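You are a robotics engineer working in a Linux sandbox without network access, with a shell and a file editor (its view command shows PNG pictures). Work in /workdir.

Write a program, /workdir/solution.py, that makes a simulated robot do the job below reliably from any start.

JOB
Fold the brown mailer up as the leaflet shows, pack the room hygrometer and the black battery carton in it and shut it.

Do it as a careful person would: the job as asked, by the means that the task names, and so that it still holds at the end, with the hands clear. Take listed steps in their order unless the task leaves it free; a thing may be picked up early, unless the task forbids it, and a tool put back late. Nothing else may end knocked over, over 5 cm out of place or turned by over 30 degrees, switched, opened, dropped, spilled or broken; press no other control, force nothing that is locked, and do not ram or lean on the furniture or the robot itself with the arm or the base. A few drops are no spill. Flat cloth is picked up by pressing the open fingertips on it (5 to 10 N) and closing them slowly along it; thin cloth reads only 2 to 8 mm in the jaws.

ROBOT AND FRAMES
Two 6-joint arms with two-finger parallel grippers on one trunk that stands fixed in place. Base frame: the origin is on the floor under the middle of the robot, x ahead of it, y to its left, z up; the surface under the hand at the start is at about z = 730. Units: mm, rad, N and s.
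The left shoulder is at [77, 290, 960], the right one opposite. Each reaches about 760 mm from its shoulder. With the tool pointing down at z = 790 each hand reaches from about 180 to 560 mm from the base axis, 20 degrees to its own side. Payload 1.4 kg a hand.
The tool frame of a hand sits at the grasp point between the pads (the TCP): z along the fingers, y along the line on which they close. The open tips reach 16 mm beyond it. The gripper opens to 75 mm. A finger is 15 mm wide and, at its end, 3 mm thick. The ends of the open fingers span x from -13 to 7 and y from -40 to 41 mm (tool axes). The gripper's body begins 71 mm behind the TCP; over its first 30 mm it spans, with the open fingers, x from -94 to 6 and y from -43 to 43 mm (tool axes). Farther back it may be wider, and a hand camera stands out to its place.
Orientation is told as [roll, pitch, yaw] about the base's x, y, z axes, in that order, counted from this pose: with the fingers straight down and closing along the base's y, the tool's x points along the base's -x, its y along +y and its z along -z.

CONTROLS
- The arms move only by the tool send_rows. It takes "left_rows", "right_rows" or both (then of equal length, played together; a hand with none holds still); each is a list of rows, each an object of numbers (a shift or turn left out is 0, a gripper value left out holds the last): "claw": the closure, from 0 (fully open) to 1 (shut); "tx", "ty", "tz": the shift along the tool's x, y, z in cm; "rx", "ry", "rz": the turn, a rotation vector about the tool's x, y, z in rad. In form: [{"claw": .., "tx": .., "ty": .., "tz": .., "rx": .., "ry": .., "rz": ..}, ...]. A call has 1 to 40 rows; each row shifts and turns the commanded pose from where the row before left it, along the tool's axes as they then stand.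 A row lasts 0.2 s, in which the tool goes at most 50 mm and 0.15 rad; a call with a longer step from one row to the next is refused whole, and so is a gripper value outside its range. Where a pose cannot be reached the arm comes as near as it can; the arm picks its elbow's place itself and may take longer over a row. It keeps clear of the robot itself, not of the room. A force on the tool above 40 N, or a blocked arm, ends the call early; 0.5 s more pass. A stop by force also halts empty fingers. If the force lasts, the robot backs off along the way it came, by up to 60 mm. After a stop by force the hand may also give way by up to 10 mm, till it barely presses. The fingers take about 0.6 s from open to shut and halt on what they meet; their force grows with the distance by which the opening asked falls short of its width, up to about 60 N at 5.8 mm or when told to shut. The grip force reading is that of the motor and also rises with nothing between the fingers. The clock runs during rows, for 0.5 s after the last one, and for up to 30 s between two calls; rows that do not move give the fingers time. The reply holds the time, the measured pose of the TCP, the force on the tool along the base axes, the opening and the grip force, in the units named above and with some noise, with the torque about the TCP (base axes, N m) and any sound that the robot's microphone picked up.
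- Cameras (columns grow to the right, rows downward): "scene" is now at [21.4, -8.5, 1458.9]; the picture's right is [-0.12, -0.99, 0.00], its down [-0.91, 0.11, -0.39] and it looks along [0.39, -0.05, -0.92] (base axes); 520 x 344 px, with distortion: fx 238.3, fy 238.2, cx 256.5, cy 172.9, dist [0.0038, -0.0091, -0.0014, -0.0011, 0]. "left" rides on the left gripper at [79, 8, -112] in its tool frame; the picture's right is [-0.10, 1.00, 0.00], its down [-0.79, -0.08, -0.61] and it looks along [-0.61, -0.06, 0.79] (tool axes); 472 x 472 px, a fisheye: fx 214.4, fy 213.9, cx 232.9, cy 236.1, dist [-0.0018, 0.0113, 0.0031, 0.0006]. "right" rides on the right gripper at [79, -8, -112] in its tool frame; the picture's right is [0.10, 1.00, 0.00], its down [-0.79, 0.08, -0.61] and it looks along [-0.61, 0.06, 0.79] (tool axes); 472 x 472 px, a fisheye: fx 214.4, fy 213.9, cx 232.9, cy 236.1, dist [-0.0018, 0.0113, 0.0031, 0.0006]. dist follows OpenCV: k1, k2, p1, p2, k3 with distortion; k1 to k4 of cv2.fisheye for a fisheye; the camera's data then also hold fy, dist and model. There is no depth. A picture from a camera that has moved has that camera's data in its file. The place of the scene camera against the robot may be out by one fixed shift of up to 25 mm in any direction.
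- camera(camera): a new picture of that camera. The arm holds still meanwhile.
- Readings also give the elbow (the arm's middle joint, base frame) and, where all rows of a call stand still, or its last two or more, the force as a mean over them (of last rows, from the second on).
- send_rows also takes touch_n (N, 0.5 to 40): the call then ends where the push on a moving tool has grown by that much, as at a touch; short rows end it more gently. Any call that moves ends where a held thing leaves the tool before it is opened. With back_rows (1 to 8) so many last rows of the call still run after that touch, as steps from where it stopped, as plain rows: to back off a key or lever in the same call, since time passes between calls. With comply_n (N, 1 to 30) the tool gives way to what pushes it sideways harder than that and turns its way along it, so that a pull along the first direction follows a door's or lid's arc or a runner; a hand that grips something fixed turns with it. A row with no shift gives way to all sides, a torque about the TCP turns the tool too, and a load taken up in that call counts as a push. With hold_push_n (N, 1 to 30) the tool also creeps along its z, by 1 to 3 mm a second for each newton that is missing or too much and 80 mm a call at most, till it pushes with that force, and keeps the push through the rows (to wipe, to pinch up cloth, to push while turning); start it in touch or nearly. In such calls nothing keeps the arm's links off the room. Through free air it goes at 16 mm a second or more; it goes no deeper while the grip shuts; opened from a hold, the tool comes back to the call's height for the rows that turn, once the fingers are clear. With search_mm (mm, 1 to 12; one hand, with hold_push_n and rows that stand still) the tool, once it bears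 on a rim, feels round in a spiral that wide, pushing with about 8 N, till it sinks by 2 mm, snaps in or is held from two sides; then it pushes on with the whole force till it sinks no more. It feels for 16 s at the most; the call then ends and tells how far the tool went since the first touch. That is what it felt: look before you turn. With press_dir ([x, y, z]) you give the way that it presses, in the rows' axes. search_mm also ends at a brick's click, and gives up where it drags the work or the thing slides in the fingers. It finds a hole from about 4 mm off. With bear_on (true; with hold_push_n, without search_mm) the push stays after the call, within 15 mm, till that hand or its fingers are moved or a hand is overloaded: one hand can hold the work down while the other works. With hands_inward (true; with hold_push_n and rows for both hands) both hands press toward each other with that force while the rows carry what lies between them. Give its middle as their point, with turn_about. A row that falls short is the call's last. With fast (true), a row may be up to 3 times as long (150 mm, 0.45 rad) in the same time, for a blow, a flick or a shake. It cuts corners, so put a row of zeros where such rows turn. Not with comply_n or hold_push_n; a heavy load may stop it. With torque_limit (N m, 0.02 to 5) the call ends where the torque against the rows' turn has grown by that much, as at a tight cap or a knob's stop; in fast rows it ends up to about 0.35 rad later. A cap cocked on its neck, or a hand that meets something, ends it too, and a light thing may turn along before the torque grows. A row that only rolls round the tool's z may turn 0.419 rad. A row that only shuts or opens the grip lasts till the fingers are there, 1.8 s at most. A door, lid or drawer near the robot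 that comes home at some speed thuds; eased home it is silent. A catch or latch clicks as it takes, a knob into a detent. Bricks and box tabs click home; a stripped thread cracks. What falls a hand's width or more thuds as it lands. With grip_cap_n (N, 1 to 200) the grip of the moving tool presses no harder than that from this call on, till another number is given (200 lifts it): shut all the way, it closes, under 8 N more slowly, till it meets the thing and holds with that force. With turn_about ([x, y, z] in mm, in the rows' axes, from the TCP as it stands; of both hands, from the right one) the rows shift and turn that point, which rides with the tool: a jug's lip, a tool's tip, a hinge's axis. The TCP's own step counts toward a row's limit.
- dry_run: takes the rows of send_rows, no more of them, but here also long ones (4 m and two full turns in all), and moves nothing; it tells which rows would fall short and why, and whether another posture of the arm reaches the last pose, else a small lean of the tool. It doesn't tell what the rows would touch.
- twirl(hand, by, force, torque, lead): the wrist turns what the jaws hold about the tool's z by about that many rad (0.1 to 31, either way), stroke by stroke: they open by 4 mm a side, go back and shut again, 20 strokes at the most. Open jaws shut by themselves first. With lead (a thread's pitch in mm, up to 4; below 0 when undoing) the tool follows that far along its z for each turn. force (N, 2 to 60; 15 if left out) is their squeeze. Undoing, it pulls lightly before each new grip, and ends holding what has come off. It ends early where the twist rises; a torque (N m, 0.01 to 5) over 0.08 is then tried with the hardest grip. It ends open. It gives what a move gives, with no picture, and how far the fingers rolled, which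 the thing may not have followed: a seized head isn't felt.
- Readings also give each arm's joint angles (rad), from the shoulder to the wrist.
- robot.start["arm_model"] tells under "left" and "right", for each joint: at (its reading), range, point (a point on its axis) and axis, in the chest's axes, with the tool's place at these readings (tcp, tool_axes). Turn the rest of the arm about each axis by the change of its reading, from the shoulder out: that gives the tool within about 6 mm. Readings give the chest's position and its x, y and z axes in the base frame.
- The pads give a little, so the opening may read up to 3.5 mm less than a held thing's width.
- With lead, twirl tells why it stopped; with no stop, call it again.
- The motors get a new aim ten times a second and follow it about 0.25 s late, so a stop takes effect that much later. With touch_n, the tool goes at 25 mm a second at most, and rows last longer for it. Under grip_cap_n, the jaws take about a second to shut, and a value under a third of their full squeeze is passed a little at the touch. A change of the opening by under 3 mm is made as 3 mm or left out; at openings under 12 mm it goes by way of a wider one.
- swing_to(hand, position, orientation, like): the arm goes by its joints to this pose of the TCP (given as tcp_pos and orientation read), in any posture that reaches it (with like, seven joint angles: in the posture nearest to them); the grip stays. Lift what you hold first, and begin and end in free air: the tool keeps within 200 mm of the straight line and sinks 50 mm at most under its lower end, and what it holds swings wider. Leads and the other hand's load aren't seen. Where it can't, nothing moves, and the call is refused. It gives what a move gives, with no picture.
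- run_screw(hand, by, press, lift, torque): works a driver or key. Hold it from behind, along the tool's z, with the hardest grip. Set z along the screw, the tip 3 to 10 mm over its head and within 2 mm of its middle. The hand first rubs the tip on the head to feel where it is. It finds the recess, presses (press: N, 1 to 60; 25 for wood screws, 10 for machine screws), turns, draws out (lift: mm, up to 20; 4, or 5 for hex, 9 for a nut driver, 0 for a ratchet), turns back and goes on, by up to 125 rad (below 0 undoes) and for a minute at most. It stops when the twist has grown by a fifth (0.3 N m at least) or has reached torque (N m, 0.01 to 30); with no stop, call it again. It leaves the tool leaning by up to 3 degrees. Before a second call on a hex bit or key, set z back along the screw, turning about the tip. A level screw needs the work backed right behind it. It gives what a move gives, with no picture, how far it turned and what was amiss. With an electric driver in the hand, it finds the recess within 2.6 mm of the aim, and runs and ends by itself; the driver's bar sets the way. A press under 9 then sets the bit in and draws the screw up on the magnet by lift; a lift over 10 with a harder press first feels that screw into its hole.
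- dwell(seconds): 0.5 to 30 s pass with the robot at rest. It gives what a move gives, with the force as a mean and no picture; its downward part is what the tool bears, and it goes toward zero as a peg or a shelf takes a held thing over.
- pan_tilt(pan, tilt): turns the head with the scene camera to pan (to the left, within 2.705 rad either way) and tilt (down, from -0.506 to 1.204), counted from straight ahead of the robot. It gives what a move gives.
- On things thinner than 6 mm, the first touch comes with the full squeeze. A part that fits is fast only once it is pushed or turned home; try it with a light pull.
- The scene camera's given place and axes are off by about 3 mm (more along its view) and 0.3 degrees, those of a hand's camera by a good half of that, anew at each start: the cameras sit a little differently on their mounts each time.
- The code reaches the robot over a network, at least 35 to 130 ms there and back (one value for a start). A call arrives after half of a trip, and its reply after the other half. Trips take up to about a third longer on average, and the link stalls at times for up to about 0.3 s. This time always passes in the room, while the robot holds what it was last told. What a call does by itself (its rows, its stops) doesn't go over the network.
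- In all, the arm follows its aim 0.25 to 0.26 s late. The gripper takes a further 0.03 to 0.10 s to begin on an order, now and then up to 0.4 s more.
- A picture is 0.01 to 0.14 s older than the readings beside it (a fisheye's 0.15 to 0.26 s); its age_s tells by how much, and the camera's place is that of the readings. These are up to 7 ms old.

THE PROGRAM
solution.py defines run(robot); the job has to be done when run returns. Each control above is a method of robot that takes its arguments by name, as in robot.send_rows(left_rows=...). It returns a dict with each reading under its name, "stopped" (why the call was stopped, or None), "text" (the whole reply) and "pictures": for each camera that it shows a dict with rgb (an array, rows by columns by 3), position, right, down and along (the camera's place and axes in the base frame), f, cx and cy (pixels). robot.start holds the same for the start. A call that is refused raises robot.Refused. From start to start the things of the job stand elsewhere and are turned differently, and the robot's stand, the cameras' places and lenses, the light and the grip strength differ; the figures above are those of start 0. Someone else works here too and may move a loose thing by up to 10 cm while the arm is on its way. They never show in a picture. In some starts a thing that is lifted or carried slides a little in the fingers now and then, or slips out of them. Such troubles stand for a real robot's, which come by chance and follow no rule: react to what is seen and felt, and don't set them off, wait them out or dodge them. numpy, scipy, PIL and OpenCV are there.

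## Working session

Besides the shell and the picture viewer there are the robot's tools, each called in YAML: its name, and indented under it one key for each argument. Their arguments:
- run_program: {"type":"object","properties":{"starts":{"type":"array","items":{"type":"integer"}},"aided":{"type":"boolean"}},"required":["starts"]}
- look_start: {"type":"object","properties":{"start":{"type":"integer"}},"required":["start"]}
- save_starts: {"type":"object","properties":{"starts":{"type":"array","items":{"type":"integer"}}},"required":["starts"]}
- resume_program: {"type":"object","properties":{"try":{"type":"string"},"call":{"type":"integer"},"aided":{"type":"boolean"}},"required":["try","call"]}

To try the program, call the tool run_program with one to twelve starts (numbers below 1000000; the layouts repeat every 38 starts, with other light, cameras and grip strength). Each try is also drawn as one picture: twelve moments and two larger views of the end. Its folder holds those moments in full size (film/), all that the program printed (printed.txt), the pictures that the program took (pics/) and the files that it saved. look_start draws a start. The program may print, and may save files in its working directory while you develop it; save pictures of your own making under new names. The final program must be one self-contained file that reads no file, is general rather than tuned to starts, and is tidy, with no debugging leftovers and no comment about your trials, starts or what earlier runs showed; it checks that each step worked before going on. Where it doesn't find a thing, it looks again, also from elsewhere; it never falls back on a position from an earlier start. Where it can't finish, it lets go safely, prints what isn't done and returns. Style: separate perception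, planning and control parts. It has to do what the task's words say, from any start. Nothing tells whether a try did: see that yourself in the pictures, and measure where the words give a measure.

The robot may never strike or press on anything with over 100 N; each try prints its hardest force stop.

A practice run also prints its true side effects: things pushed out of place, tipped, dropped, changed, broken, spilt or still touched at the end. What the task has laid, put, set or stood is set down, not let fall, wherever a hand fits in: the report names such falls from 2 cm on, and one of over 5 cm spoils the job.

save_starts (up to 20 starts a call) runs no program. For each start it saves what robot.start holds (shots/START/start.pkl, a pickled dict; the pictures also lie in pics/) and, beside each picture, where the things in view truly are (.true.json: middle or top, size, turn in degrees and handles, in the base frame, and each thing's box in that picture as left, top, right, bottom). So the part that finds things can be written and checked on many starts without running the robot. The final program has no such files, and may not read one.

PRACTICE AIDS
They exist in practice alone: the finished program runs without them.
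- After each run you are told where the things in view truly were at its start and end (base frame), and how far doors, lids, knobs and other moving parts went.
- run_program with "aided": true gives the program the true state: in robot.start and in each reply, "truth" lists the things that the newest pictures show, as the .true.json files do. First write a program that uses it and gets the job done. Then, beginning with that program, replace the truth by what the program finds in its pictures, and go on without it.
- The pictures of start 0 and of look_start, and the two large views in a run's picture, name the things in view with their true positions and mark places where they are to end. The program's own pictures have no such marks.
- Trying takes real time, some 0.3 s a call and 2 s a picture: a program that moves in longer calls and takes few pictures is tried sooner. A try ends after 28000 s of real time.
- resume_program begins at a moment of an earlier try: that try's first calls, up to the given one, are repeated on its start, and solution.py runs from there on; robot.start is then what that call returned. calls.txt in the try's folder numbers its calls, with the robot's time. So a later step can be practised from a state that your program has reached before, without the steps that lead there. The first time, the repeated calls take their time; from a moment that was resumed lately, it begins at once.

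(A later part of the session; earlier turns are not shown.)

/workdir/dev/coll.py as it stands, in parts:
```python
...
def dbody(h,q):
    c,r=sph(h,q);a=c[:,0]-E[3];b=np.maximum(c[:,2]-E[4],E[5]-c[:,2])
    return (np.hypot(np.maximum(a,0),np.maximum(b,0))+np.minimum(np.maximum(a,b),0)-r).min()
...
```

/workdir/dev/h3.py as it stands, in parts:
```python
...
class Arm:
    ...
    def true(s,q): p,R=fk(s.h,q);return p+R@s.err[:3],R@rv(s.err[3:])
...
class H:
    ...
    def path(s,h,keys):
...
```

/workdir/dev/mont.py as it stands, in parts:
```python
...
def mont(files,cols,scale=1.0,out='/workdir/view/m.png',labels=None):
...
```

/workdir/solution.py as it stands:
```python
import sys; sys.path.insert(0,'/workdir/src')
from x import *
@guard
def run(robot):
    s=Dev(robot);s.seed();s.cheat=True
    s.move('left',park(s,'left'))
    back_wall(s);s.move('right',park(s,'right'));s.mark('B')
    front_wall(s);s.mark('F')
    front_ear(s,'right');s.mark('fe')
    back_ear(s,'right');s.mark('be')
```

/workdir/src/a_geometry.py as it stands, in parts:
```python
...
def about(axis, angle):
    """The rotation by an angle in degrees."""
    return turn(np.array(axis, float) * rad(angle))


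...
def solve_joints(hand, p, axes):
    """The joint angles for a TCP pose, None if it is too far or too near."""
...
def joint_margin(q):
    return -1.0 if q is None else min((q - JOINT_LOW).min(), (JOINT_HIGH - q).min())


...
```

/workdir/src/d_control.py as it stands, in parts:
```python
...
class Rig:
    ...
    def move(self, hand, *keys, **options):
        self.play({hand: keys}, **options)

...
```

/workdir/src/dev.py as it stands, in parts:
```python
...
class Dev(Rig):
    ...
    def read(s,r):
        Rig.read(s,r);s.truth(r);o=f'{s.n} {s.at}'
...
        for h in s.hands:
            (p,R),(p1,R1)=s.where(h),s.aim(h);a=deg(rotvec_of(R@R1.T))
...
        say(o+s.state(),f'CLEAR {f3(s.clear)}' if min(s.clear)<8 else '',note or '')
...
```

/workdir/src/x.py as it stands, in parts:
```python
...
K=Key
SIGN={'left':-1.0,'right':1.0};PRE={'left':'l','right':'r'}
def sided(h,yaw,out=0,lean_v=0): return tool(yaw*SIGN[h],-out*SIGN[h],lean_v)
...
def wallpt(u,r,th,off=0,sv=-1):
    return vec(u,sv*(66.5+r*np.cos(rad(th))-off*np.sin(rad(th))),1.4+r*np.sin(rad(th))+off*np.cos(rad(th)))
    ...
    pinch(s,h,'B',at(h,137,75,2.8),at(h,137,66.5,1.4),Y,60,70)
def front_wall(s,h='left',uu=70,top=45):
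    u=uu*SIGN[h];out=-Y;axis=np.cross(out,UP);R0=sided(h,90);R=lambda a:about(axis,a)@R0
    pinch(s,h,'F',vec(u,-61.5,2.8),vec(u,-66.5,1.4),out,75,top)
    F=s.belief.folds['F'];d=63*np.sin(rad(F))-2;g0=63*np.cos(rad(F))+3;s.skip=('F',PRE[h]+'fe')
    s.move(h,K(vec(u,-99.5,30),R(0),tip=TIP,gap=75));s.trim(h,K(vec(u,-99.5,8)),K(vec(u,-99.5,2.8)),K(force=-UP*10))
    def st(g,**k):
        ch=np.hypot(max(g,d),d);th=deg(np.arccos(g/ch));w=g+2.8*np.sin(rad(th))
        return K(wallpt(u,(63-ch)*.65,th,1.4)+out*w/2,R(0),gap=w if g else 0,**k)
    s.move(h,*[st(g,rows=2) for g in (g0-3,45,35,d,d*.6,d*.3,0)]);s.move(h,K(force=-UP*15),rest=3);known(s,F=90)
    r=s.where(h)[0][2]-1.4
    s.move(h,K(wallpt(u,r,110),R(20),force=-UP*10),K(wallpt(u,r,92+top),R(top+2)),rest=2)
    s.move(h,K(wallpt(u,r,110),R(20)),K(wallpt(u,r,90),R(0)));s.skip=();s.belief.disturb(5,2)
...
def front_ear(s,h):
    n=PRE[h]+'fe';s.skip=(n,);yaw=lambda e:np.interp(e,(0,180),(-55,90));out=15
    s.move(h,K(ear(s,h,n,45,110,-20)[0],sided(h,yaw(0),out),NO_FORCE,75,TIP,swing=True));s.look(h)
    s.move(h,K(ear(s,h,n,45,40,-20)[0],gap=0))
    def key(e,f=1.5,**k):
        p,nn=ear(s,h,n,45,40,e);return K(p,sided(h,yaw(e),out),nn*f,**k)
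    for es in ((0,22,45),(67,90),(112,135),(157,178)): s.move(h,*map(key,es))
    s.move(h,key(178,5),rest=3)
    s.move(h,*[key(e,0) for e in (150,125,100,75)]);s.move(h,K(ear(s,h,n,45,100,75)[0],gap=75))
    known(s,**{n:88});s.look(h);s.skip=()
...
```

```bash
cd /workdir; cat src/b_fit.py; cat src/dev.py; cat dev/off.sh dev/mont.py
```

```text
from a_geometry import *

# ============================================================================================
# Perception: cameras, fitting the folded blank to a picture, the belief
# ============================================================================================


class Camera:
    def __init__(self, picture):
        self.position = vec(*picture["position"])
        u, _, vt = np.linalg.svd(np.c_[picture["right"], picture["down"], picture["along"]])
        self.axes = u @ vt
        self.focal, self.centre = vec(picture["f"], picture["fy"]), vec(picture["cx"], picture["cy"])
        self.dist, self.fisheye = vec(*picture["dist"]), picture["model"] == "fisheye"

    def project(self, points):
        local, k = (points - self.position) @ self.axes, self.dist
        if self.fisheye:
            r = np.hypot(local[..., 0], local[..., 1]) + 1e-9
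            t = np.arctan2(r, local[..., 2])
            gain = t * np.polyval([*k[::-1], 1], t * t) / r
            return local[..., :2] * gain[..., None] * self.focal + self.centre
        x, y = (local[..., i] / np.maximum(local[..., 2], 1e-3) for i in (0, 1))
        r2 = np.minimum(x * x + y * y, 4)
        gain = np.polyval([k[4], k[1], k[0], 1], r2)
        return np.stack([x * gain + 2 * k[2] * x * y + k[3] * (r2 + 2 * x * x),
                         y * gain + 2 * k[3] * x * y + k[2] * (r2 + 2 * y * y)], -1) * self.focal + self.centre


def sample(image, pixels):
    maps = [pixels[..., k].reshape(len(pixels), -1).astype(np.float32) for k in (0, 1)]
    return cv2.remap(image, *maps, cv2.INTER_LINEAR).reshape(pixels.shape[:-1] + image.shape[2:])


def grid(origin, row_step, column_step, rows, columns):
    return origin + np.arange(rows)[:, None, None] * row_step + np.arange(columns)[:, None] * column_step


def mount_offset(picture, tcp, axes):
    """How far a hand camera sits off its stated place (tool axes), told by the open fingertips."""
    camera, grey, cell = Camera(picture), picture["rgb"].astype(np.float32).mean(2), 0.25
    ends, faces = [], []
    for side in (-1, 1):
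        patch = sample(grey, camera.project(grid(tcp + axes @ vec(18, 27 * side, 16), -cell * axes[:, 0],
                                                 cell * side * axes[:, 1], 90, 90)))
        dark, light = np.percentile(patch, 4), np.median(patch[:, :12])
        finger = patch < (dark + light) / 2
        if light < 2 * dark or finger[:8].any() or finger[:, :8].any() or not finger[-1].any():
            return None
        top = finger.any(1).argmax()
        ends.append(18 - cell * top)
        faces.append(side * (27 + cell * finger[top + 8:top + 24].argmax(1).mean()))
    eye = axes.T @ (camera.position - tcp)
    seen = vec(np.mean(ends), np.mean(faces), 16)
    offset = vec(TIP_SEEN_X, 0, 16) - eye - (seen - eye) * TIP_SEEN_GAP / (faces[1] - faces[0])
    return offset if norm(offset) < 9 else None


TIP_SEEN_X, TIP_SEEN_GAP = 6.0, 76.0


class View:
    """A picture made ready for edge search. The camera's pose is corrected about the pivot."""

    def __init__(self, picture, pivot=None, offset=0.0):
        self.camera, self.rgb = Camera(picture), picture["rgb"]
        self.position, self.axes = self.camera.position + offset, self.camera.axes
        self.pivot = self.position if pivot is None else pivot
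        rgb = self.rgb.astype(np.float32)
        grey, soft = rgb[..., :2].mean(2), cv2.GaussianBlur(rgb, (0, 0), 1)
        self.shade = np.log(grey + 2)
        warmth, level = np.log((soft[..., 0] + 4) / (soft[..., 2] + 4)), np.percentile(grey[grey > 15], 75)
        brown = np.percentile(warmth[grey > 0.7 * level], 75)
        usable = (soft[..., 0] > 0.27 * level) & (warmth > brown - np.where(soft[..., 0] > 0.5 * level, 0.22, 0.1))
        self.usable = cv2.erode(usable.astype(np.uint8), np.ones((3, 3), np.uint8)).astype(np.float32)

    def placed(self, x):
        """The camera in the box frame. x: the box's x, y and yaw, the camera's shift and turn."""
        box, error = turn(x[2] * UP), turn(x[6:9])
        self.camera.axes = box.T @ error @ self.axes
        self.camera.position = box.T @ (self.pivot + error @ (self.position - self.pivot) + x[3:6]
                                        - vec(x[0], x[1], TABLE_Z))
        return self.camera


CUT, CREASE, DOUBLE_CREASE = range(3)


def strokes_of_blank(length=22):
    """Short pieces of the outline and the creases: panel, kind, middle, half chord, outward normal."""
    strokes = []

    def add(panel, kind, a, b, trim):
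        a, b = vec(*a, 0), vec(*b, 0)
        way, size = (b - a) / norm(b - a), norm(b - a) - 2 * trim
        count = max(1, round(size / length)) if size > 11 else 0
        for k in range(count):
            strokes.append((INDEX[panel], kind, a + way * (trim + size * (k + 0.5) / count),
                            way * size / count / 2, np.cross(way, UP)))

    hinges = [(vec(*PANELS[name][1][-1], 0), vec(*PANELS[name][1][0], 0)) for name in FOLDS]
    for name in FOLDS:
        outline = PANELS[name][1]
        if name[1:] == "t":
            add(name, DOUBLE_CREASE, *(vec(*outline[k]) * vec(1.02, 1) for k in (-1, 0)), 4)
        elif name[1:] != "i":
            add(name, CREASE, outline[-1], outline[0], 4)
        for a, b in zip(outline, outline[1:]):
            middle = (vec(*a, 0) + vec(*b, 0)) / 2
            if not any(norm(middle - p) + norm(middle - q) < norm(p - q) + 1e-6 for p, q in hinges):
                add(name, CUT, a, b, 1.5)
    return [np.array(column) for column in zip(*strokes)]


STROKE_PANEL, STROKE_KIND, STROKE_MIDDLE, STROKE_HALF, STROKE_OUT = strokes_of_blank()
MASK_ORIGIN = vec(260, 170)
PANEL_MASKS = np.array([cv2.fillPoly(np.zeros((520, 520), np.uint8),
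                                     [np.int32(np.round((outline + MASK_ORIGIN) * 16))], 1, shift=4)
                        for _, outline in PANELS.values()], bool)
PIXEL_STEP, UNSEEN = 0.5, 0.25


def panel_hits(turns, shifts, eye, points):
    """For each panel and point: how far past the point the ray from the eye meets it, or nan."""
    eyes, distance = np.einsum("kji,kj->ki", turns, eye - shifts), norm(points - eye, axis=1)
    rays = np.einsum("kji,nj->kni", turns, (points - eye) / distance[:, None])
    run = -eyes[:, 2:] / np.where(np.abs(rays[..., 2]) < 1e-6, 1e-6, rays[..., 2])
    cell = np.clip(np.round(eyes[:, None, :2] + run[..., None] * rays[..., :2] + MASK_ORIGIN), 0, 519).astype(int)
    met = PANEL_MASKS[np.arange(len(turns))[:, None], cell[..., 1], cell[..., 0]] & (run > 0)
    return np.where(met, run - distance, np.nan)


def dot(a, b):
    return (a * b).sum(-1)


def unit(a):
    return a / (norm(a, axis=-1, keepdims=True) + 1e-9)


class Evidence:
    """The strokes that a camera should see and, for each offset across a stroke in the picture,
    how much the picture looks like that stroke there (0 to 1, UNSEEN where it is covered)."""

    def __init__(self, view, x, folds, reach):
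        camera = view.placed(x)
        turns, shifts = panel_frames(folds)

        def folded(flat):
            return np.einsum("nij,nj->ni", turns[STROKE_PANEL], flat)

        half, normal = folded(STROKE_HALF), turns[STROKE_PANEL, :, 2]
        ray = unit(folded(STROKE_MIDDLE) + shifts[STROKE_PANEL] - camera.position)
        across = unit(np.cross(ray, half))
        across *= np.sign(dot(across, folded(STROKE_OUT)) + 1e-9)[:, None]
        facing, cut = -dot(ray, normal), STROKE_KIND == CUT
        bent = np.array([folds.get(name, 0.0) for name in NAMES])[STROKE_PANEL] > 25
        flat = STROKE_MIDDLE + np.sign(np.where(cut, dot(across, normal), facing))[:, None] * UP * CARD / 2
        middle = folded(flat) + shifts[STROKE_PANEL]

        probes = np.r_[middle - 0.8 * half, middle + 0.8 * half, middle + 4 * across]
        hits = panel_hits(turns, shifts, camera.position, probes).reshape(len(turns), 3, -1)
        hits[STROKE_PANEL, :, np.arange(len(middle))] = np.nan
        hidden = (hits[:, :2] < -np.where(cut, 2.5, 5)).any((0, 1))
        on_table = cut & np.isnan(hits[:, 2]).all(0)

        pixels = camera.project(middle[:, None] + half[:, None] * np.linspace(-0.9, 0.9, 7)[:, None])
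        chord = pixels[:, -1] - pixels[:, 0]
        normals = unit(chord[:, ::-1] * vec(-1, 1))
        scale = dot(camera.project(middle + across) - pixels[:, 3], normals)
        normals *= np.sign(scale)[:, None]
        inside = ((pixels > 2) & (pixels < vec(*view.shade.shape[::-1]) - 3)).all((1, 2))
        plain = cut | (np.abs(facing) > 0.25) & ~(bent & ((facing < 0) | (STROKE_KIND == DOUBLE_CREASE)))
        k = np.flatnonzero(~hidden & inside & plain & (norm(chord, axis=1) > 3))

        pad = 16
        offsets = np.arange(-reach / PIXEL_STEP - pad, reach / PIXEL_STEP + pad + 0.1) * PIXEL_STEP
        likeness, clear = np.zeros((0, len(offsets))), np.zeros((0, len(offsets)), bool)
        if len(k):
            at = pixels[k, None] + normals[k, None, None] * offsets[:, None, None]
            width = np.abs(scale * facing)[k] * np.where(STROKE_KIND[k] == DOUBLE_CREASE, 8, 3.5)
            likeness = self.rate(sample(view.shade, at).mean(2), width, on_table[k], (~cut & ~bent)[k])
            clear = ~maximum_filter1d(sample(view.usable, at).min(2) < 0.5, 9, axis=1)
        keep = clear[:, pad:-pad].mean(1) > 0.3
        self.likeness = np.where(clear, likeness, UNSEEN)[keep, pad:-pad]
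        k = k[keep]
        self.strokes, self.flat, self.normals = k, flat[k], normals[k]
        self.weights = np.sqrt(np.minimum(norm(chord[k], axis=1) / 14, 1))

    @staticmethod
    def rate(profiles, width, on_table, flat_crease):
        """Card on the table is a step to lighter, a flat crease a dark band, the rest any edge."""
        def neighbours(blur, apart):
            smooth, n = gaussian_filter1d(profiles, blur / PIXEL_STEP, axis=1), int(apart / PIXEL_STEP)
            return np.roll(smooth, n, 1), smooth, np.roll(smooth, -n, 1)

        before, _, after = neighbours(0.6, 1.5)
        step = after - before
        before, here, after = neighbours(0.6, 2)
        line = np.minimum(before, after) - here
        band = np.zeros_like(profiles)
        for size, apart in enumerate((2, 3, 5, 8)):
            before, here, after = neighbours(0.35 * apart, apart)
            rows = np.digitize(width, (2.4, 3.9, 6.3)) == size
            band[rows] = ((before + after) / 2 - here - 0.3 * np.abs(before - after))[rows]
        return np.select([on_table[:, None], flat_crease[:, None]],
                         [np.tanh(np.maximum(step, -0.3 * step) / 0.16), np.tanh(np.maximum(band, 0) / 0.05)],
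                         0.8 * np.tanh(np.maximum(np.abs(step), 1.5 * line) / 0.12))

    def pixels(self, view, x, folds):
        turns, shifts = panel_frames(folds)
        panel = STROKE_PANEL[self.strokes]
        return view.placed(x).project(np.einsum("nij,nj->ni", turns[panel], self.flat) + shifts[panel])

    def at(self, offsets, likeness=None):
        likeness = self.likeness if likeness is None else likeness
        last = likeness.shape[1] - 1
        columns = np.clip(np.round(offsets / PIXEL_STEP + last / 2), 0, last).astype(int)
        return likeness[np.arange(len(likeness)), columns]


def folds_of(x):
    return dict(zip(FOLDS, x[9:]))


class Fit:
    """The most likely box pose (3), camera error (6) and fold angles for a picture and a prior."""

    def __init__(self, view, mean, covariance):
        root, rng = np.linalg.cholesky(covariance), np.random.default_rng(0)
        z = np.zeros(len(mean))
        self.x, self.covariance, self.quality, self.cost = mean, covariance, 0.0, 0.0
        self.panels, self.found, self.weights = np.zeros(0, int), np.zeros(0), np.zeros(0)
        evidence = Evidence(view, mean, folds_of(mean), 8)
        if len(evidence.strokes) < 6:
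            return
        doubt = np.percentile(norm(self.slopes(view, evidence, mean, root), axis=1), 90)
        for reach in [r for r in (32, 16) if 3.5 * doubt > r * 0.6] + [8, 4]:
            x = mean + root @ z
            evidence = Evidence(view, x, folds_of(x), reach)
            if len(evidence.strokes) < 6:
                return
            slopes = self.slopes(view, evidence, x, root)
            step, information = self.refine(evidence, slopes, z, self.search(evidence, slopes, z, reach, rng))
            z = z + step
        found = evidence.at(slopes @ step)
        seen = found != UNSEEN
        self.panels, self.found, self.weights = STROKE_PANEL[evidence.strokes[seen]], found[seen], evidence.weights[seen]
        self.x, self.covariance = mean + root @ z, root @ np.linalg.inv(information) @ root.T
        self.quality, self.cost = self.support(*NAMES), z @ z / 2

    def support(self, *names):
        """How well the picture shows these panels' edges where the fit has them."""
        rows = np.isin(self.panels, [INDEX[name] for name in names])
        return float(self.found[rows] @ self.weights[rows] / (self.weights[rows].sum() + 1))

    def score(self):
        return 3 * (self.found - UNSEEN) @ self.weights - self.cost

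    @staticmethod
    def slopes(view, evidence, x, root):
        """Pixels across each stroke for a standard deviation of each of the prior's components."""
        here = evidence.pixels(view, x, folds_of(x))
        moved = [evidence.pixels(view, x + 0.02 * e, folds_of(x + 0.02 * e)) for e in root.T]
        return dot(np.array(moved) - here, evidence.normals).T / 0.02

    @staticmethod
    def search(evidence, slopes, z, reach, rng):
        """Cross-entropy search on ever less blurred evidence."""
        size, step = len(z), np.zeros(len(z))
        spread = np.linalg.inv(np.eye(size) + slopes.T @ slopes * 48 / len(slopes) / reach**2)
        for _ in range(16):
            blur = max(0.35 * np.sqrt(np.median(dot(slopes @ spread, slopes))), 0.3) / PIXEL_STEP
            likeness = gaussian_filter1d(maximum_filter1d(evidence.likeness, 2 * int(blur) + 1, axis=1), 0.7 * blur, axis=1)
            likeness[:, [0, -1]] = UNSEEN / 2
            tries = step + rng.standard_normal((1200, size)) @ np.linalg.cholesky(spread + 1e-9 * np.eye(size)).T
            scores = 3 * evidence.at(tries @ slopes.T, likeness) @ evidence.weights - dot(z + tries, z + tries) / 2
            best = tries[np.argsort(-scores)[:100]]
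            spread = 0.3 * spread + 0.7 * (best - step).T @ (best - step) / len(best)
            step = best.mean(0)
        return step

    @staticmethod
    def refine(evidence, slopes, z, step):
        """Weighted least squares toward the nearest peak of each stroke's evidence."""
        likeness = np.where(evidence.likeness == UNSEEN, 0, evidence.likeness)
        offsets = (np.arange(likeness.shape[1]) - likeness.shape[1] // 2) * PIXEL_STEP
        for width in (1.5, 1.2, 1, 1):
            pull = likeness**3 * np.exp(-0.5 * ((offsets - (slopes @ step)[:, None]) / width) ** 2) + 1e-9
            weights = evidence.weights * np.minimum(4 * pull.max(1), 1)
            information = np.eye(len(z)) + slopes.T @ (slopes * weights[:, None])
            step = np.linalg.solve(information, slopes.T @ (weights * (pull @ offsets) / pull.sum(1)) - z)
        return step, information


class Belief:
    """A Kalman filter over the box's pose, its folds and the errors of the arms and the scene camera.
    An arm's error is six joint offsets, a shift in base axes and a shift in tool axes."""

    BOX, FOLD = np.arange(3), np.arange(3, 3 + len(FOLDS))
    ERROR = {"left": FOLD[-1] + 1 + np.arange(12), "right": FOLD[-1] + 13 + np.arange(12),
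             "scene": FOLD[-1] + 25 + np.arange(6)}

    def __init__(self):
        arm = [*rad([1.2, 1.5, 1.5, 3.5, 2.5, 2.5]), 14, 14, 14, 1.5, 1.5, 1.5]
        self.covariance = np.diag(np.square([1, 1, 0.01, *[0.2] * len(FOLDS), *arm, *arm, 12, 12, 12, *rad([0.3] * 3)]))
        self.mean = np.zeros(len(self.covariance))
        self.residue = {hand: np.zeros(6) for hand in SIDE}
        self.mount = dict.fromkeys(SIDE)
        for hand, side in SIDE.items():
            tip_error = np.zeros((3, len(self.mean)))
            q = solve_joints(hand, vec(340, 200 * side, 880), TOOL_DOWN)
            tip_error[:, self.ERROR[hand]] = self.error_basis(hand, q)[:3]
            shared = self.covariance @ tip_error.T
            self.covariance -= shared @ np.linalg.solve(tip_error @ shared + 40 * np.eye(3), shared.T)

    @staticmethod
    def error_basis(hand, q):
        p, axes, points, joints = chain(hand, q)
        return np.block([[np.cross(joints, p - points).T, np.eye(3), axes], [joints.T, np.zeros((3, 6))]])

    def arm_error(self, hand, q):
        return self.error_basis(hand, q) @ self.mean[self.ERROR[hand]] + self.residue[hand]

    def true_pose(self, hand, q):
        (p, axes), error = chain(hand, q)[:2], self.arm_error(hand, q)
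        return p + error[:3], turn(error[3:]) @ axes

    def joints_for(self, hand, p, axes, near):
        q = near
        for _ in range(3):
            error = self.arm_error(hand, q)
            q = solve_joints(hand, p - error[:3], turn(-error[3:]) @ axes)
            if q is None:
                break
        return q

    @property
    def origin(self):
        return vec(self.mean[0], self.mean[1], TABLE_Z)

    @property
    def axes(self):
        return turn(self.mean[2] * UP)

    @property
    def folds(self):
        return dict(zip(FOLDS, self.mean[self.FOLD]))

    def forget(self, index, value, doubt):
        self.covariance[index, :] = self.covariance[:, index] = 0
        self.mean[index], self.covariance[index, index] = value, np.square(doubt)

    def expect(self, doubt, **folds):
        for name, angle in folds.items():
            self.forget(self.FOLD[FOLDS.index(name)], angle, doubt)

    def disturb(self, shift, spin):
        """The box may have moved by about so many mm and degrees."""
        self.covariance[self.BOX, self.BOX] += np.square([shift, shift, rad(spin)])

    def prior(self, name, q, noise):
        """The fit's parameters as a linear map of the state, and their covariance."""
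        rows = np.zeros((9 + len(FOLDS), len(self.mean)))
        rows[np.arange(3), self.BOX] = rows[9 + np.arange(len(FOLDS)), self.FOLD] = 1
        rows[3:9, self.ERROR[name]] = np.eye(6) if name == "scene" else self.error_basis(name, q)
        own = np.square([0.2, 0.2, 0.001, *[1.2 * noise] * 3, *[rad(0.5) * noise] * 3, *[0.3] * len(FOLDS)])
        return rows, rows @ self.covariance @ rows.T + np.diag(own)

    def take(self, name, q, fit, noise):
        rows, covariance = self.prior(name, q, noise)
        gain = self.covariance @ rows.T @ np.linalg.inv(covariance)
        self.mean = self.mean + gain @ (fit.x - rows @ self.mean)
        self.covariance = self.covariance + gain @ (fit.covariance - covariance) @ gain.T
        if name in SIDE:
            self.residue[name] = (fit.x - rows @ self.mean)[3:9]

"""development hooks: logging against the truth, marks, offline check"""
import os,sys,glob,pickle,traceback,linecache
from d_control import *
import d_control
sys.path.insert(0,'/workdir/dev');import coll
OFF=bool(os.environ.get('OFF'))
np.set_printoptions(precision=1,suppress=True,linewidth=200)
SHORT={'front wall':'F','back wall':'B','lid':'L','tuck flap':'T'}
for a,b in (('left','l'),('right','r')):
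    SHORT.update({a+' front ear':b+'fe',a+' back ear':b+'be',a+' outer wall':b+'o',a+' wall top':b+'t',a+' inner wall':b+'i',a+' lid wing':b+'w'})
def f3(v): return ','.join(f'{x:.0f}' for x in v).replace('-0,','0,')
def say(*a): print(*a) if OFF else print(*a,file=open('log.txt','a'))
def site():
    fr=[f for f in traceback.extract_stack() if os.path.basename(f.filename) in('e_steps.py','solution.py','x.py')]
    return f'{fr[-1].name[:9]}:{fr[-1].lineno}' if fr else ''
def draw(view,x,scale=2):
    folds=folds_of(x);ev=Evidence(view,x,folds,2);cam=view.placed(x);R,t=panel_frames(folds)
    im=cv2.resize(view.rgb[...,::-1],None,fx=scale,fy=scale,interpolation=cv2.INTER_CUBIC)
    for i,f,rr in zip(ev.strokes,ev.flat,ev.likeness):
        uv=(cam.project(np.array([f-STROKE_HALF[i]*.4,f+STROKE_HALF[i]*.4])@R[STROKE_PANEL[i]].T+t[STROKE_PANEL[i]])+.5)*scale-.5;v=rr[3:6].max()
        cv2.line(im,*(tuple(np.round(a*16).astype(int)) for a in uv),(255,0,0) if v==UNSEEN else (0,200,0) if v>.4 else (0,0,255),1,cv2.LINE_AA,4)
    return im
def hand_points(gap):
    P=[];L=[]
    for z in (-71,-86,-101,-130,-160):
        for a in np.arange(16)*np.pi/8:
            c,n=np.cos(a),np.sin(a);m=max(abs(c),abs(n))**(.6 if z>-110 else 0);P.append((-44+(50 if z>-110 else 38)*c/m,(43 if z>-110 else 38)*n/m,z));L.append('body')
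    for x in np.linspace(-85,0,5):
        for y in (-25,0,25): P.append((x,y,-71));L.append('body')
    for t in np.linspace(0,1,7): P.append((-10+t*95,0,-150+t*30));L.append('cam')
    for d in np.array(np.meshgrid(*[(-13,13)]*3)).reshape(3,-1).T: P.append(vec(88,0,-120)+d);L.append('cam')
    for z in (-20,-32,-45,-58):
        for x in np.linspace(6,max(-5+(z-16)*1.0,-85),5):
            for sg in(-1,1):
                for th in (0,min(3+.23*(16-z),44-gap/2) ): P.append((x,sg*(gap/2+th),z));L.append('fin')
    return np.array(P,float),np.array(L)
OUT={n:np.array(PANELS[n][1],np.float32) for n in NAMES}
def clearance(p,R,gap,folds,skip=()):
    P,L=hand_points(gap);W=p+P@R.T;T,S=panel_frames(folds);best=(W[:,2].min(),L[W[:,2].argmin()],'table')
    for k,n in enumerate(NAMES):
        loc=(W-S[k])@T[k]
        for i in np.flatnonzero(np.abs(loc[:,2])<12):
            if n in skip and L[i]=='fin': continue
            d=np.hypot(max(0,-cv2.pointPolygonTest(OUT[n],(float(loc[i,0]),float(loc[i,1])),True)),loc[i,2])-1.4
            if d<best[0]: best=(d,L[i],n)
    return best
class Dev(Rig):
    cheat=False;skip=()
    def __init__(s,robot,src=None):
        if src:
            s.__dict__.update(pickle.load(open(glob.glob(f'/workdir/runs/{src[0]:03d}_*')[0]+f'/state{src[1]}.pkl','rb')));s.robot=robot;s.pics=[];return
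        Rig.__init__(s,robot);s.n=0;s.pics=[];s.ang={};s.things={};s.shown={};s.tb=None;s.truth(robot.start)
    def seed(s):
        s.belief.mean[:3]=*s.tb['centre'][:2],rad(s.tb['yaw']);s.belief.disturb(3,1)
        if not OFF:
            for c in('left','right','scene'): s.look(c,picture=s.robot.start['pictures'][c])
    def mark(s,tag=''):
        if OFF: return
        d={k:v for k,v in s.__dict__.items() if k not in('robot','pics')};d['reply']={k:v for k,v in s.reply.items() if k!='pictures'}
        pickle.dump(d,open(f'state{s.n}.pkl','wb'));say('== mark',s.n,tag)
    def truth(s,r):
        for t in r.get('truth') or []:
            s.things[t['name']]=t
            if t['name']=='brown mailer': s.tb=t
            elif 'now' in t and t['name'].startswith('brown'): s.ang[SHORT[t['name'][13:]]]=t['now']
    def state(s):
        if not s.tb: return ''
        b=s.belief.axes.T@(np.array(s.tb['centre'])-s.belief.origin);new={k:round(v) for k,v in s.ang.items()}
        o=f" box{b[0]:.0f},{b[1]:.0f},{b[2]:.0f},y{s.tb['yaw']-deg(s.belief.mean[2]):.0f}"+(f",t{s.tb['tilt']} " if s.tb['tilt'] else ' ')+' '.join(f'{k}={v}' for k,v in sorted(new.items()) if v!=s.shown.get(k,0));s.shown=new;return o
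    def play(s,keys,**kw):
        s.clear=vec(999,999,999);s.pan=(99,'','');lead=Arm.lead
        def spy(arm,*a):
            o=lead(arm,*a);qc={h:A.loaded+A.drift*JOINT_PLAY for h,A in s.arms.items()}
            s.clear=np.minimum(s.clear,[coll.dbody(arm.hand,qc[arm.hand]),coll.darm(qc['left'],qc['right']),100*joint_margin(qc[arm.hand])])
            if OFF: s.pan=min(s.pan,clearance(*s.in_box(arm.hand,a[0],np.zeros(3)),arm.gap,s.belief.folds,s.skip))
            return o
        Arm.lead=spy
        try: Rig.play(s,keys,**kw)
        finally: Arm.lead=lead
    def send(s,rows,options):
        if OFF:
            for A in s.arms.values(): A.q=A.wanted
            if min(s.clear*vec(1,1,2))<float(os.environ.get('CL',15)): say(site(),'clear',f3(s.clear),*(f3(s.where(h)[0]) for h in rows))
            if s.pan[0]<float(os.environ.get('PC',6)): say(site(),'PANEL',round(s.pan[0]),*s.pan[1:],*(f3(s.where(h)[0]) for h in rows))
            return
        s.n+=1;s.hands=list(rows);s.at=site();return Rig.send(s,rows,options)
    def read(s,r):
        Rig.read(s,r);s.truth(r);o=f'{s.n} {s.at}'
        note=[l[:70] for l in r['text'].split('\n') if not (l.startswith(('left_','right_','chest','head','time_s')) or 'joints allow' in l or 'stops so far' in l)]
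        for h in s.hands:
            (p,R),(p1,R1)=s.where(h),s.aim(h);a=deg(rotvec_of(R@R1.T))
            o+=f" {h[0]} {f3(p)} e{f3(p-p1)}"+(f" r{f3(a)}" if norm(a)>2 else '')+f" F{f3(s.belief.axes.T@r[h+'_force'])} g{r[h+'_finger_gap']:.0f}"+(f"/{r[h+'_finger_force']:.0f}" if r[h+'_finger_force']>2 else '')
        say(o+s.state(),f'CLEAR {f3(s.clear)}' if min(s.clear)<8 else '',note or '')
    def view(s,name,picture=None):
        if picture is None:
            r=s.robot.camera(camera=name);s.n+=1;s.truth(r);picture=r['pictures'][name]
        s.v=Rig.view(s,name,picture)
        pickle.dump(dict(name=name,pic=picture,reply={k:v for k,v in s.reply.items() if k!='pictures'},belief=s.belief,arms=s.arms,ang=s.ang,tb=s.tb,things=s.things),open(f'pic{s.n:03d}{name[0]}.pkl','wb'));return s.v
    def look(s,name,options=({},),picture=None):
        if OFF: return None
        sd=np.sqrt(np.diag(s.belief.covariance))[s.belief.FOLD];fit=Rig.look(s,name,options,picture);f=s.belief.folds
        say(f"{s.n} LOOK {name[0]} q{fit.quality:.2f} c{fit.cost:.0f} n{len(fit.found)}"+(f" tip {f3(s.where(name)[0])}" if name in SIDE else '')+s.state(),*(f'{k}~{f[k]:.0f}({s.ang.get(k,0):.0f})' for k,d in zip(FOLDS,sd) if d>2.5 or abs(f[k]-s.ang.get(k,f[k]))>2.5))
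        cv2.imwrite(f'fit{s.n:03d}{name[0]}.png',draw(s.v,fit.x))
        if s.cheat:
            for k,v in s.ang.items(): s.belief.expect(1,**{k:v})
        return fit
class Fake:
    def __init__(s,c=(400,0),yaw=-90):
        s.start=pickle.load(open('/workdir/shots/0/start.pkl','rb'));s.start['truth']=[dict(name='brown mailer',centre=[*c,731],yaw=yaw,tilt=0)]
def guard(f):
    def run(robot):
        try: f(robot)
        except Exception as e: say('EXC',repr(e)[:200],[f'{f.name}:{f.lineno}' for f in traceback.extract_tb(e.__traceback__)[1:]])
    return run
#!/bin/sh
cd /workdir; OFF=1 python3 -c "
import sys;sys.path.insert(0,'/workdir');sys.path.insert(0,'/workdir/src')
import solution,dev;solution.run(dev.Fake($1))"
import sys,cv2,numpy as np
def mont(files,cols,scale=1.0,out='/workdir/view/m.png',labels=None):
    ims=[]
    for i,f in enumerate(files):
        im=cv2.imread(f) if isinstance(f,str) else f
        im=cv2.resize(im,None,fx=scale,fy=scale,interpolation=cv2.INTER_CUBIC if scale>1 else cv2.INTER_AREA)
        lab=labels[i] if labels else (f[-28:] if isinstance(f,str) else str(i))
        cv2.putText(im,lab,(2,12),0,0.4,(0,255,255),1)
        ims.append(im)
    H=max(i.shape[0] for i in ims);W=max(i.shape[1] for i in ims)
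    rows=(len(ims)+cols-1)//cols
    M=np.zeros((H*rows,W*cols,3),np.uint8)
    for k,im in enumerate(ims):
        M[k//cols*H:k//cols*H+im.shape[0],k%cols*W:k%cols*W+im.shape[1]]=im
    cv2.imwrite(out,M)
if __name__=='__main__':
    mont(sys.argv[3:],int(sys.argv[1]),float(sys.argv[2]))
```

```bash
cd /workdir; ls view runs start0/pics; python3 -c "
import json
d=json.load(open('shots/24/pics/000_scene.true.json'))
print(json.dumps(d)[:6000])"
```

```text
runs:
003_start0
004_start0
005_start0
006_start0
007_start33
008_start33
009_start33
010_start33
011_start33
012_start24
013_start24
014_start5
015_start24
016_start5
017_start5
018_start5
019_start5
020_start24
021_start24
022_start20
023_start33
024_start24
025_start33
026_start24
027_start24
028_start24
029_start24
030_start5
031_start5
032_start37
033_start37
034_start37
035_start37
036_start37
037_start37
038_start37
039_start37

start0/pics:
000_left.json
000_left.png
000_right.json
000_right.png
000_scene.json
000_scene.png

view:
a.png
m.png
m1.png
tmpl.png
{"time_s": 0.0, "things": [{"name": "brown mailer", "centre": [359.0, 28.0, 731.0], "size": [216.0, 133.0, 3.0], "yaw": -87.0, "tilt": 0, "foot_top_z": [730.0, 733.0], "box": [228, 169, 305, 216]}, {"name": "room hygrometer", "centre": [452.0, 359.0, 740.0], "size": [54.0, 78.0, 20.0], "yaw": 58.0, "tilt": 0, "foot_top_z": [730.0, 750.0], "box": [150, 139, 179, 164]}, {"name": "brown mailer inside", "top": [363.0, 28.0, 733.0], "size": [172.0, 106.0], "yaw": -87.0}, {"name": "black battery carton", "centre": [382.0, -278.0, 738.0], "size": [52.0, 60.0, 17.0], "yaw": 76.0, "tilt": 0, "foot_top_z": [730.0, 747.0], "box": [362, 184, 385, 207]}, {"name": "brown mailer left wall top", "centre": [348.0, 202.0, 731.0], "moves": "turns", "axis": [1.0, 0.06, 0.0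], "pivot": [349.0, 199.0, 731.0], "now": 0.0, "shut_open": [90.0, 0.0], "box": [204, 169, 212, 208]}, {"name": "brown mailer left outer wall", "centre": [351.0, 167.0, 731.0], "moves": "turns", "axis": [1.0, 0.06, 0.0], "pivot": [352.0, 136.0, 731.0], "now": 0.0, "shut_open": [90.0, 0.0], "box": [205, 167, 233, 211]}, {"name": "brown mailer left inner wall", "centre": [346.0, 236.0, 731.0], "handles": [[345.0, 260.0, 731.0]], "moves": "turns", "axis": [1.0, 0.06, 0.0], "pivot": [348.0, 205.0, 731.0], "now": 0.0, "shut_open": [90.0, 0.0], "box": [183, 168, 210, 208]}, {"name": "brown mailer left front ear", "centre": [254.0, 156.0, 731.0], "handles": [[257.0, 181.0, 731.0]], "moves": "turns", "axis": [1.0, 0.06, 0.0], "pivot": [254.0, 126.0, 731.0], "now": -0.0, "shut_open": [90.0, 0.0], "box": [205, 210, 229, 231]}, {"name": "brown mailer left back ear", "centre": [447.0, 168.0, 731.0], "handles": [[442.0, 192.0, 731.0]], "moves": "turns", "axis": [1.0, 0.06, 0.0], "pivot": [451.0, 138.0, 731.0], "now": 0.0, "shut_open": [90.0, 0.0], "box": [214, 152, 236, 168]}, {"name": "brown mailer right front ear", "centre": [270.0, -113.0, 731.0], "handles": [[276.0, -137.0, 731.0]], "moves": "turns", "axis": [-1.0, -0.06, 0.0], "pivot": [267.0, -83.0, 731.0], "now": -0.0, "shut_open": [90.0, 0.0], "box": [304, 215, 327, 236]}, {"name": "brown mailer right wall top", "centre": [369.0, -147.0, 731.0], "moves": "turns", "axis": [-1.0, -0.06, 0.0], "pivot": [369.0, -143.0, 731.0], "now": 0.0, "shut_open": [90.0, 0.0], "box": [325, 175, 330, 215]}, {"name": "brown mailer right outer wall", "centre": [367.0, -112.0, 731.0], "moves": "turns", "axis": [-1.0, -0.06, 0.0], "pivot": [365.0, -80.0, 731.0], "now": 0.0, "shut_open": [90.0, 0.0], "box": [304, 172, 328, 217]}, {"name": "brown mailer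 right inner wall", "centre": [371.0, -181.0, 731.0], "handles": [[373.0, -204.0, 731.0]], "moves": "turns", "axis": [-1.0, -0.06, 0.0], "pivot": [369.0, -150.0, 731.0], "now": 0.0, "shut_open": [90.0, 0.0], "box": [328, 175, 353, 215]}, {"name": "brown mailer right back ear", "centre": [463.0, -101.0, 731.0], "handles": [[461.0, -126.0, 731.0]], "moves": "turns", "axis": [-1.0, -0.06, 0.0], "pivot": [464.0, -71.0, 731.0], "now": 0.0, "shut_open": [90.0, 0.0], "box": [302, 155, 323, 173]}, {"name": "brown mailer front wall", "centre": [261.0, 22.0, 731.0], "moves": "turns", "axis": [-0.06, 1.0, 0.0], "pivot": [293.0, 24.0, 731.0], "now": 0.0, "shut_open": [90.0, 0.0], "box": [226, 210, 304, 237]}, {"name": "brown mailer back wall", "centre": [457.0, 34.0, 731.0], "moves": "turns", "axis": [0.06, -1.0, 0.0], "pivot": [425.0, 32.0, 731.0], "now": -0.0, "shut_open": [90.0, 0.0], "box": [234, 151, 303, 173]}]}
```

View /workdir/start0/pics/000_scene.png

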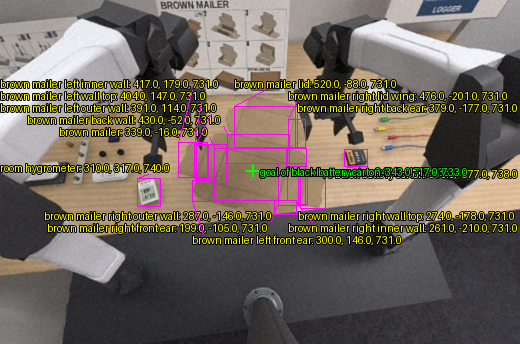

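```bash
cd /workdir; ls runs/039_start37 runs/039_start37/film | head -60; cat runs/039_start37/log.txt | tail -30; ls runs/003_start0 runs/003_start0/pics | head -40
```

```text
runs/039_start37:
calls.txt
film
film.png
fit045r.png
fit046s.png
fit059s.png
fit060r.png
log.txt
pic045r.pkl
pic046s.pkl
pic059s.pkl
pic060r.pkl
pics
printed.txt
solution.py
state54.pkl
state60.pkl

runs/039_start37/film:
00_61s.png
01_67s.png
02_74s.png
03_74s.png
04_80s.png
05_80s.png
06_87s.png
07_92s.png
08_98s.png
09_98s.png
10_100s.png
11_100s.png
42 law4:106 l -35,-67,18 e0,-1,-12 F-2,-1,2 g3/19 box1,-1,3,y0,t1 F=87  
43 law4:106 l -33,-50,12 e2,4,-3 F-1,-2,7 g3/18 box3,7,1,y1 B=0 F=130  
44 law4:108 r 125,-27,101 e0,-2,-9 r-2,0,-0 F2,2,0 g75 box3,7,1,y1 F=131  
45 LOOK r q0.61 c3 n66 tip 122,-31,102 box1,4,1,y0 
46 LOOK s q0.67 c0 n71 box-0,3,1,y0 
47 law4:110 r 100,-41,43 e2,-6,-7 F4,3,2 g0/41 box-0,3,1,y0   
48 law4:110 r 100,-40,40 e2,-5,-1 F2,2,8 g0/41 box-0,3,2,y0 F=132  
49 law4:111 l -32,-15,53 e3,2,-1 F-1,-1,-3 g16 box-0,3,2,y0 F=135  
50 law4:111 l -92,-39,111 e3,1,1 F1,2,-0 g16 box-0,3,1,y0 lfe=-1  
51 law4:112 r 100,-37,35 e2,-5,10 F0,-7,11 g0/40 box-0,3,1,y0 F=138 lfe=-3 rfe=-3  
52 law4:112 r 100,-36,34 e2,-6,19 r-1,2,-1 F2,-7,13 g0/41 box-0,3,1,y0 F=139 lfe=-6 rfe=-5  
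53 law4:112 r 98,-32,33 e0,-4,28 r-2,3,-1 F2,-7,16 g0/41 box-2,6,1,y0 F=141 lfe=-8 rfe=-7  
54 law4:113 r 98,-32,28 e0,-4,23 r-2,5,-2 F3,-2,27 g0/40 box-2,6,2,y0 F=144 lfe=-15 rfe=-13 ro=1  
== mark 54 
55 law4:114 r 97,-32,36 e-1,-1,21 r-1,5,-2 F3,5,7 g0/41 box-2,6,2,y0 F=142 lfe=-13 rbe=1 rfe=-12  
56 law4:114 r 98,-38,42 e0,-3,2 r-1,3,-1 F2,5,2 g0/41 box-2,6,2,y0 F=133 lfe=-3 rfe=0 ro=0  
57 law4:114 r 98,-84,57 e0,-2,5 r-1,2,-1 F2,4,1 g0/41 box-3,7,2,y-1 F=85  
58 law4:115 r 122,-82,96 e2,-2,-4 F0,0,-2 g75 box12,10,2,y3 F=76 rfe=-1 ro=1  
59 LOOK s q0.69 c1 n66 box1,3,2,y0  lfe~-0(-3)
60 LOOK r q0.69 c1 n89 tip 103,-96,94 box-1,3,2,y0 
== mark 60 
runs/003_start0:
calls.txt
film
film.png
pics
printed.txt
solution.py

runs/003_start0/pics:
000_left.json
000_left.png
000_right.json
000_right.png
000_scene.json
000_scene.png
004_right.json
004_right.png
007_right.json
007_right.png
009_right.json
009_right.png
011_right.json
011_right.png
013_right.json
013_right.png
017_right.json
017_right.png
019_right.json
019_right.png
020_scene.json
020_scene.png
028_scene.json
028_scene.png
```

```bash
cd /workdir; python3 -c "
import sys;sys.path.insert(0,'dev')
from mont import mont
mont(['runs/039_start37/film/04_80s.png','runs/039_start37/film/11_100s.png'],2,1.0)"; ls runs/00[3-6]*/pics | head -80 | tr '\n' ' '
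```

```text
runs/003_start0/pics: 000_left.json 000_left.png 000_right.json 000_right.png 000_scene.json 000_scene.png 004_right.json 004_right.png 007_right.json 007_right.png 009_right.json 009_right.png 011_right.json 011_right.png 013_right.json 013_right.png 017_right.json 017_right.png 019_right.json 019_right.png 020_scene.json 020_scene.png 028_scene.json 028_scene.png  runs/004_start0/pics: 000_left.json 000_left.png 000_right.json 000_right.png 000_scene.json 000_scene.png 015_right.json 015_right.png 019_right.json 019_right.png 022_right.json 022_right.png 025_right.json 025_right.png 029_right.json 029_right.png 032_right.json 032_right.png  runs/005_start0/pics: 000_left.json 000_left.png 000_right.json 000_right.png 000_scene.json 000_scene.png  runs/006_start0/pics: 000_left.json 000_left.png 000_right.json 000_right.png 000_scene.json 000_scene.png 005_right.json 005_right.png 008_right.json 008_right.png 010_right.json 010_right.png 013_right.json 013_right.png 015_right.json 015_right.png 018_right.json 018_right.png 020_right.json 020_right.png 023_scene.json 023_scene.png 025_left.json 025_left.png 028_left.json 
```

View /workdir/view/m.png

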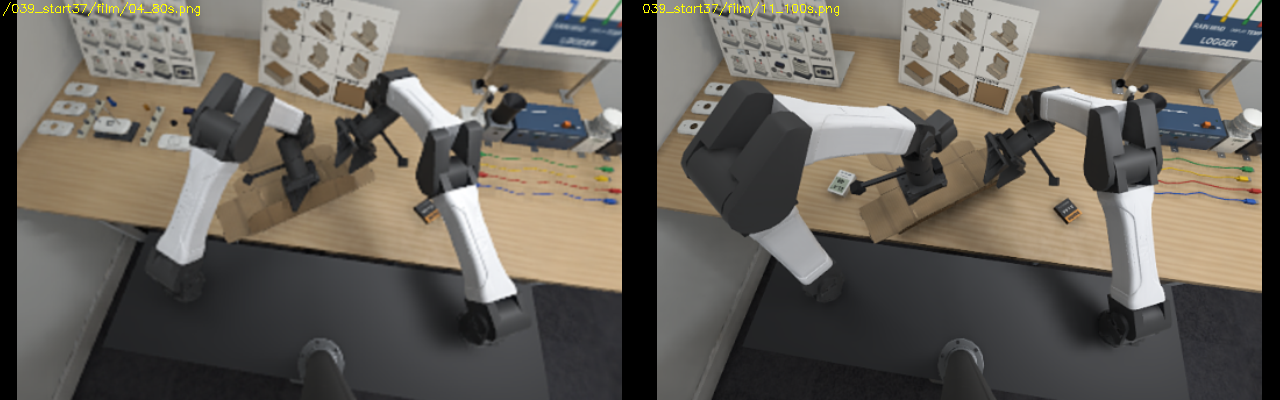

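```bash
cd /workdir; cat dev/coll.py; cat > dev/t20.py <<'E'
import sys;sys.path.insert(0,'/workdir/src')
from x import *
def q_of(h,c,yaw,p,R,tip=TIP):
    B=about(UP,yaw);R=B@R;return solve_joints(h,vec(*c,730)+B@p-R@tip,R)
for c,yaw in (((330,0),-90),((360,0),-90),((390,0),-90),((360,60),-90),((360,-60),-90),((360,0),-75)):
  for u in (-70,-30,):
    o=f'{c} {yaw} u{u}:'
    for out in (0,10,20,30,40):
        best=0
        for a in range(0,70,2):
            q=q_of('left',c,yaw,wallpt(u,25,90+a),about(-X,a)@sided('left',90,out))
            if joint_margin(q)<.06 or coll.dbody('left',q)<10: break
            best=a
        o+=f' {out}:{best}'
    print(o)
E
OFF=1 python3 dev/t20.py
```

```text
from kin import *
X=np.load('/workdir/dev/coll.npy');S=X[:-6].reshape(-1,4);E=X[-6:]
def sph(h,q):
    p,R,P,A=chain(h,q);R=R*np.array([1,SIDE[h],1])
    return np.r_[p+S[:,:3]@R.T,[P[3],(P[3]+P[4])/2,P[3]*.75+P[2]*.25,P[3]*.5+P[2]*.5]],np.r_[S[:,3],E[0],E[1],E[2],E[2]]
def dbody(h,q):
    c,r=sph(h,q);a=c[:,0]-E[3];b=np.maximum(c[:,2]-E[4],E[5]-c[:,2])
    return (np.hypot(np.maximum(a,0),np.maximum(b,0))+np.minimum(np.maximum(a,b),0)-r).min()
def darm(ql,qr):
    c,r=sph('left',ql);c2,r2=sph('right',qr)
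    return (np.linalg.norm(c[:,None]-c2[None],axis=-1)-r[:,None]-r2).min()
(330, 0) -90 u-70: 0:42 10:48 20:52 30:58 40:62
(330, 0) -90 u-30: 0:38 10:46 20:52 30:58 40:64
(360, 0) -90 u-70: 0:38 10:42 20:48 30:52 40:58
(360, 0) -90 u-30: 0:34 10:40 20:46 30:52 40:58
(390, 0) -90 u-70: 0:32 10:38 20:42 30:48 40:52
(390, 0) -90 u-30: 0:28 10:36 20:42 30:48 40:54
(360, 60) -90 u-70: 0:42 10:46 20:48 30:52 40:56
(360, 60) -90 u-30: 0:40 10:44 20:48 30:52 40:56
(360, -60) -90 u-70: 0:32 10:38 20:46 30:52 40:60
(360, -60) -90 u-30: 0:26 10:36 20:44 30:52 40:60
(360, 0) -75 u-70: 0:46 10:54 20:60 30:68 40:68
(360, 0) -75 u-30: 0:40 10:50 20:58 30:68 40:68
```

```bash
cd /workdir; python3 - <<'E'
import re
s=open('src/x.py').read()
s=s.replace("u=uu*SIGN[h];out=-Y;axis=np.cross(out,UP);R0=sided(h,90);R=lambda a:about(axis,a)@R0","u=uu*SIGN[h];out=-Y;axis=np.cross(out,UP);R0=sided(h,90,22);R=lambda a:about(axis,a)@R0")
s=s.replace("s.move(h,K(vec(u,-99.5,30),R(0),tip=TIP,gap=75))","s.move(h,K(vec(u,-99.5,30),R(0),tip=vec(6,0,16),gap=75))")
open('src/x.py','w').write(s)
E
sh dev/off.sh "(359,28),-87"
```

```text
seat:17 clear 14,238,83 -70,-62,4
pinch:34 clear 14,262,83 -70,-62,4
front_ear:68 clear 84,4,101 60,-60,41
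front_ear:69 clear 62,-11,100 60,-60,41
front_ear:70 clear 83,0,96 121,-24,41
```

```bash
cd /workdir; sed -i "s/def front_wall(s,h='left',uu=70,top=45)/def front_wall(s,h='left',uu=85,top=45)/; s/(-55,90));out=15/(-55,90));out=22/" src/x.py; sh dev/off.sh "(359,28),-87"
```

```text
seat:17 clear 13,252,78 -85,-62,4
pinch:34 clear 13,274,78 -85,-61,4
front_ear:68 clear 84,13,94 60,-60,41
front_ear:69 clear 62,-3,92 60,-60,41
front_ear:70 clear 83,7,99 121,-24,41
```

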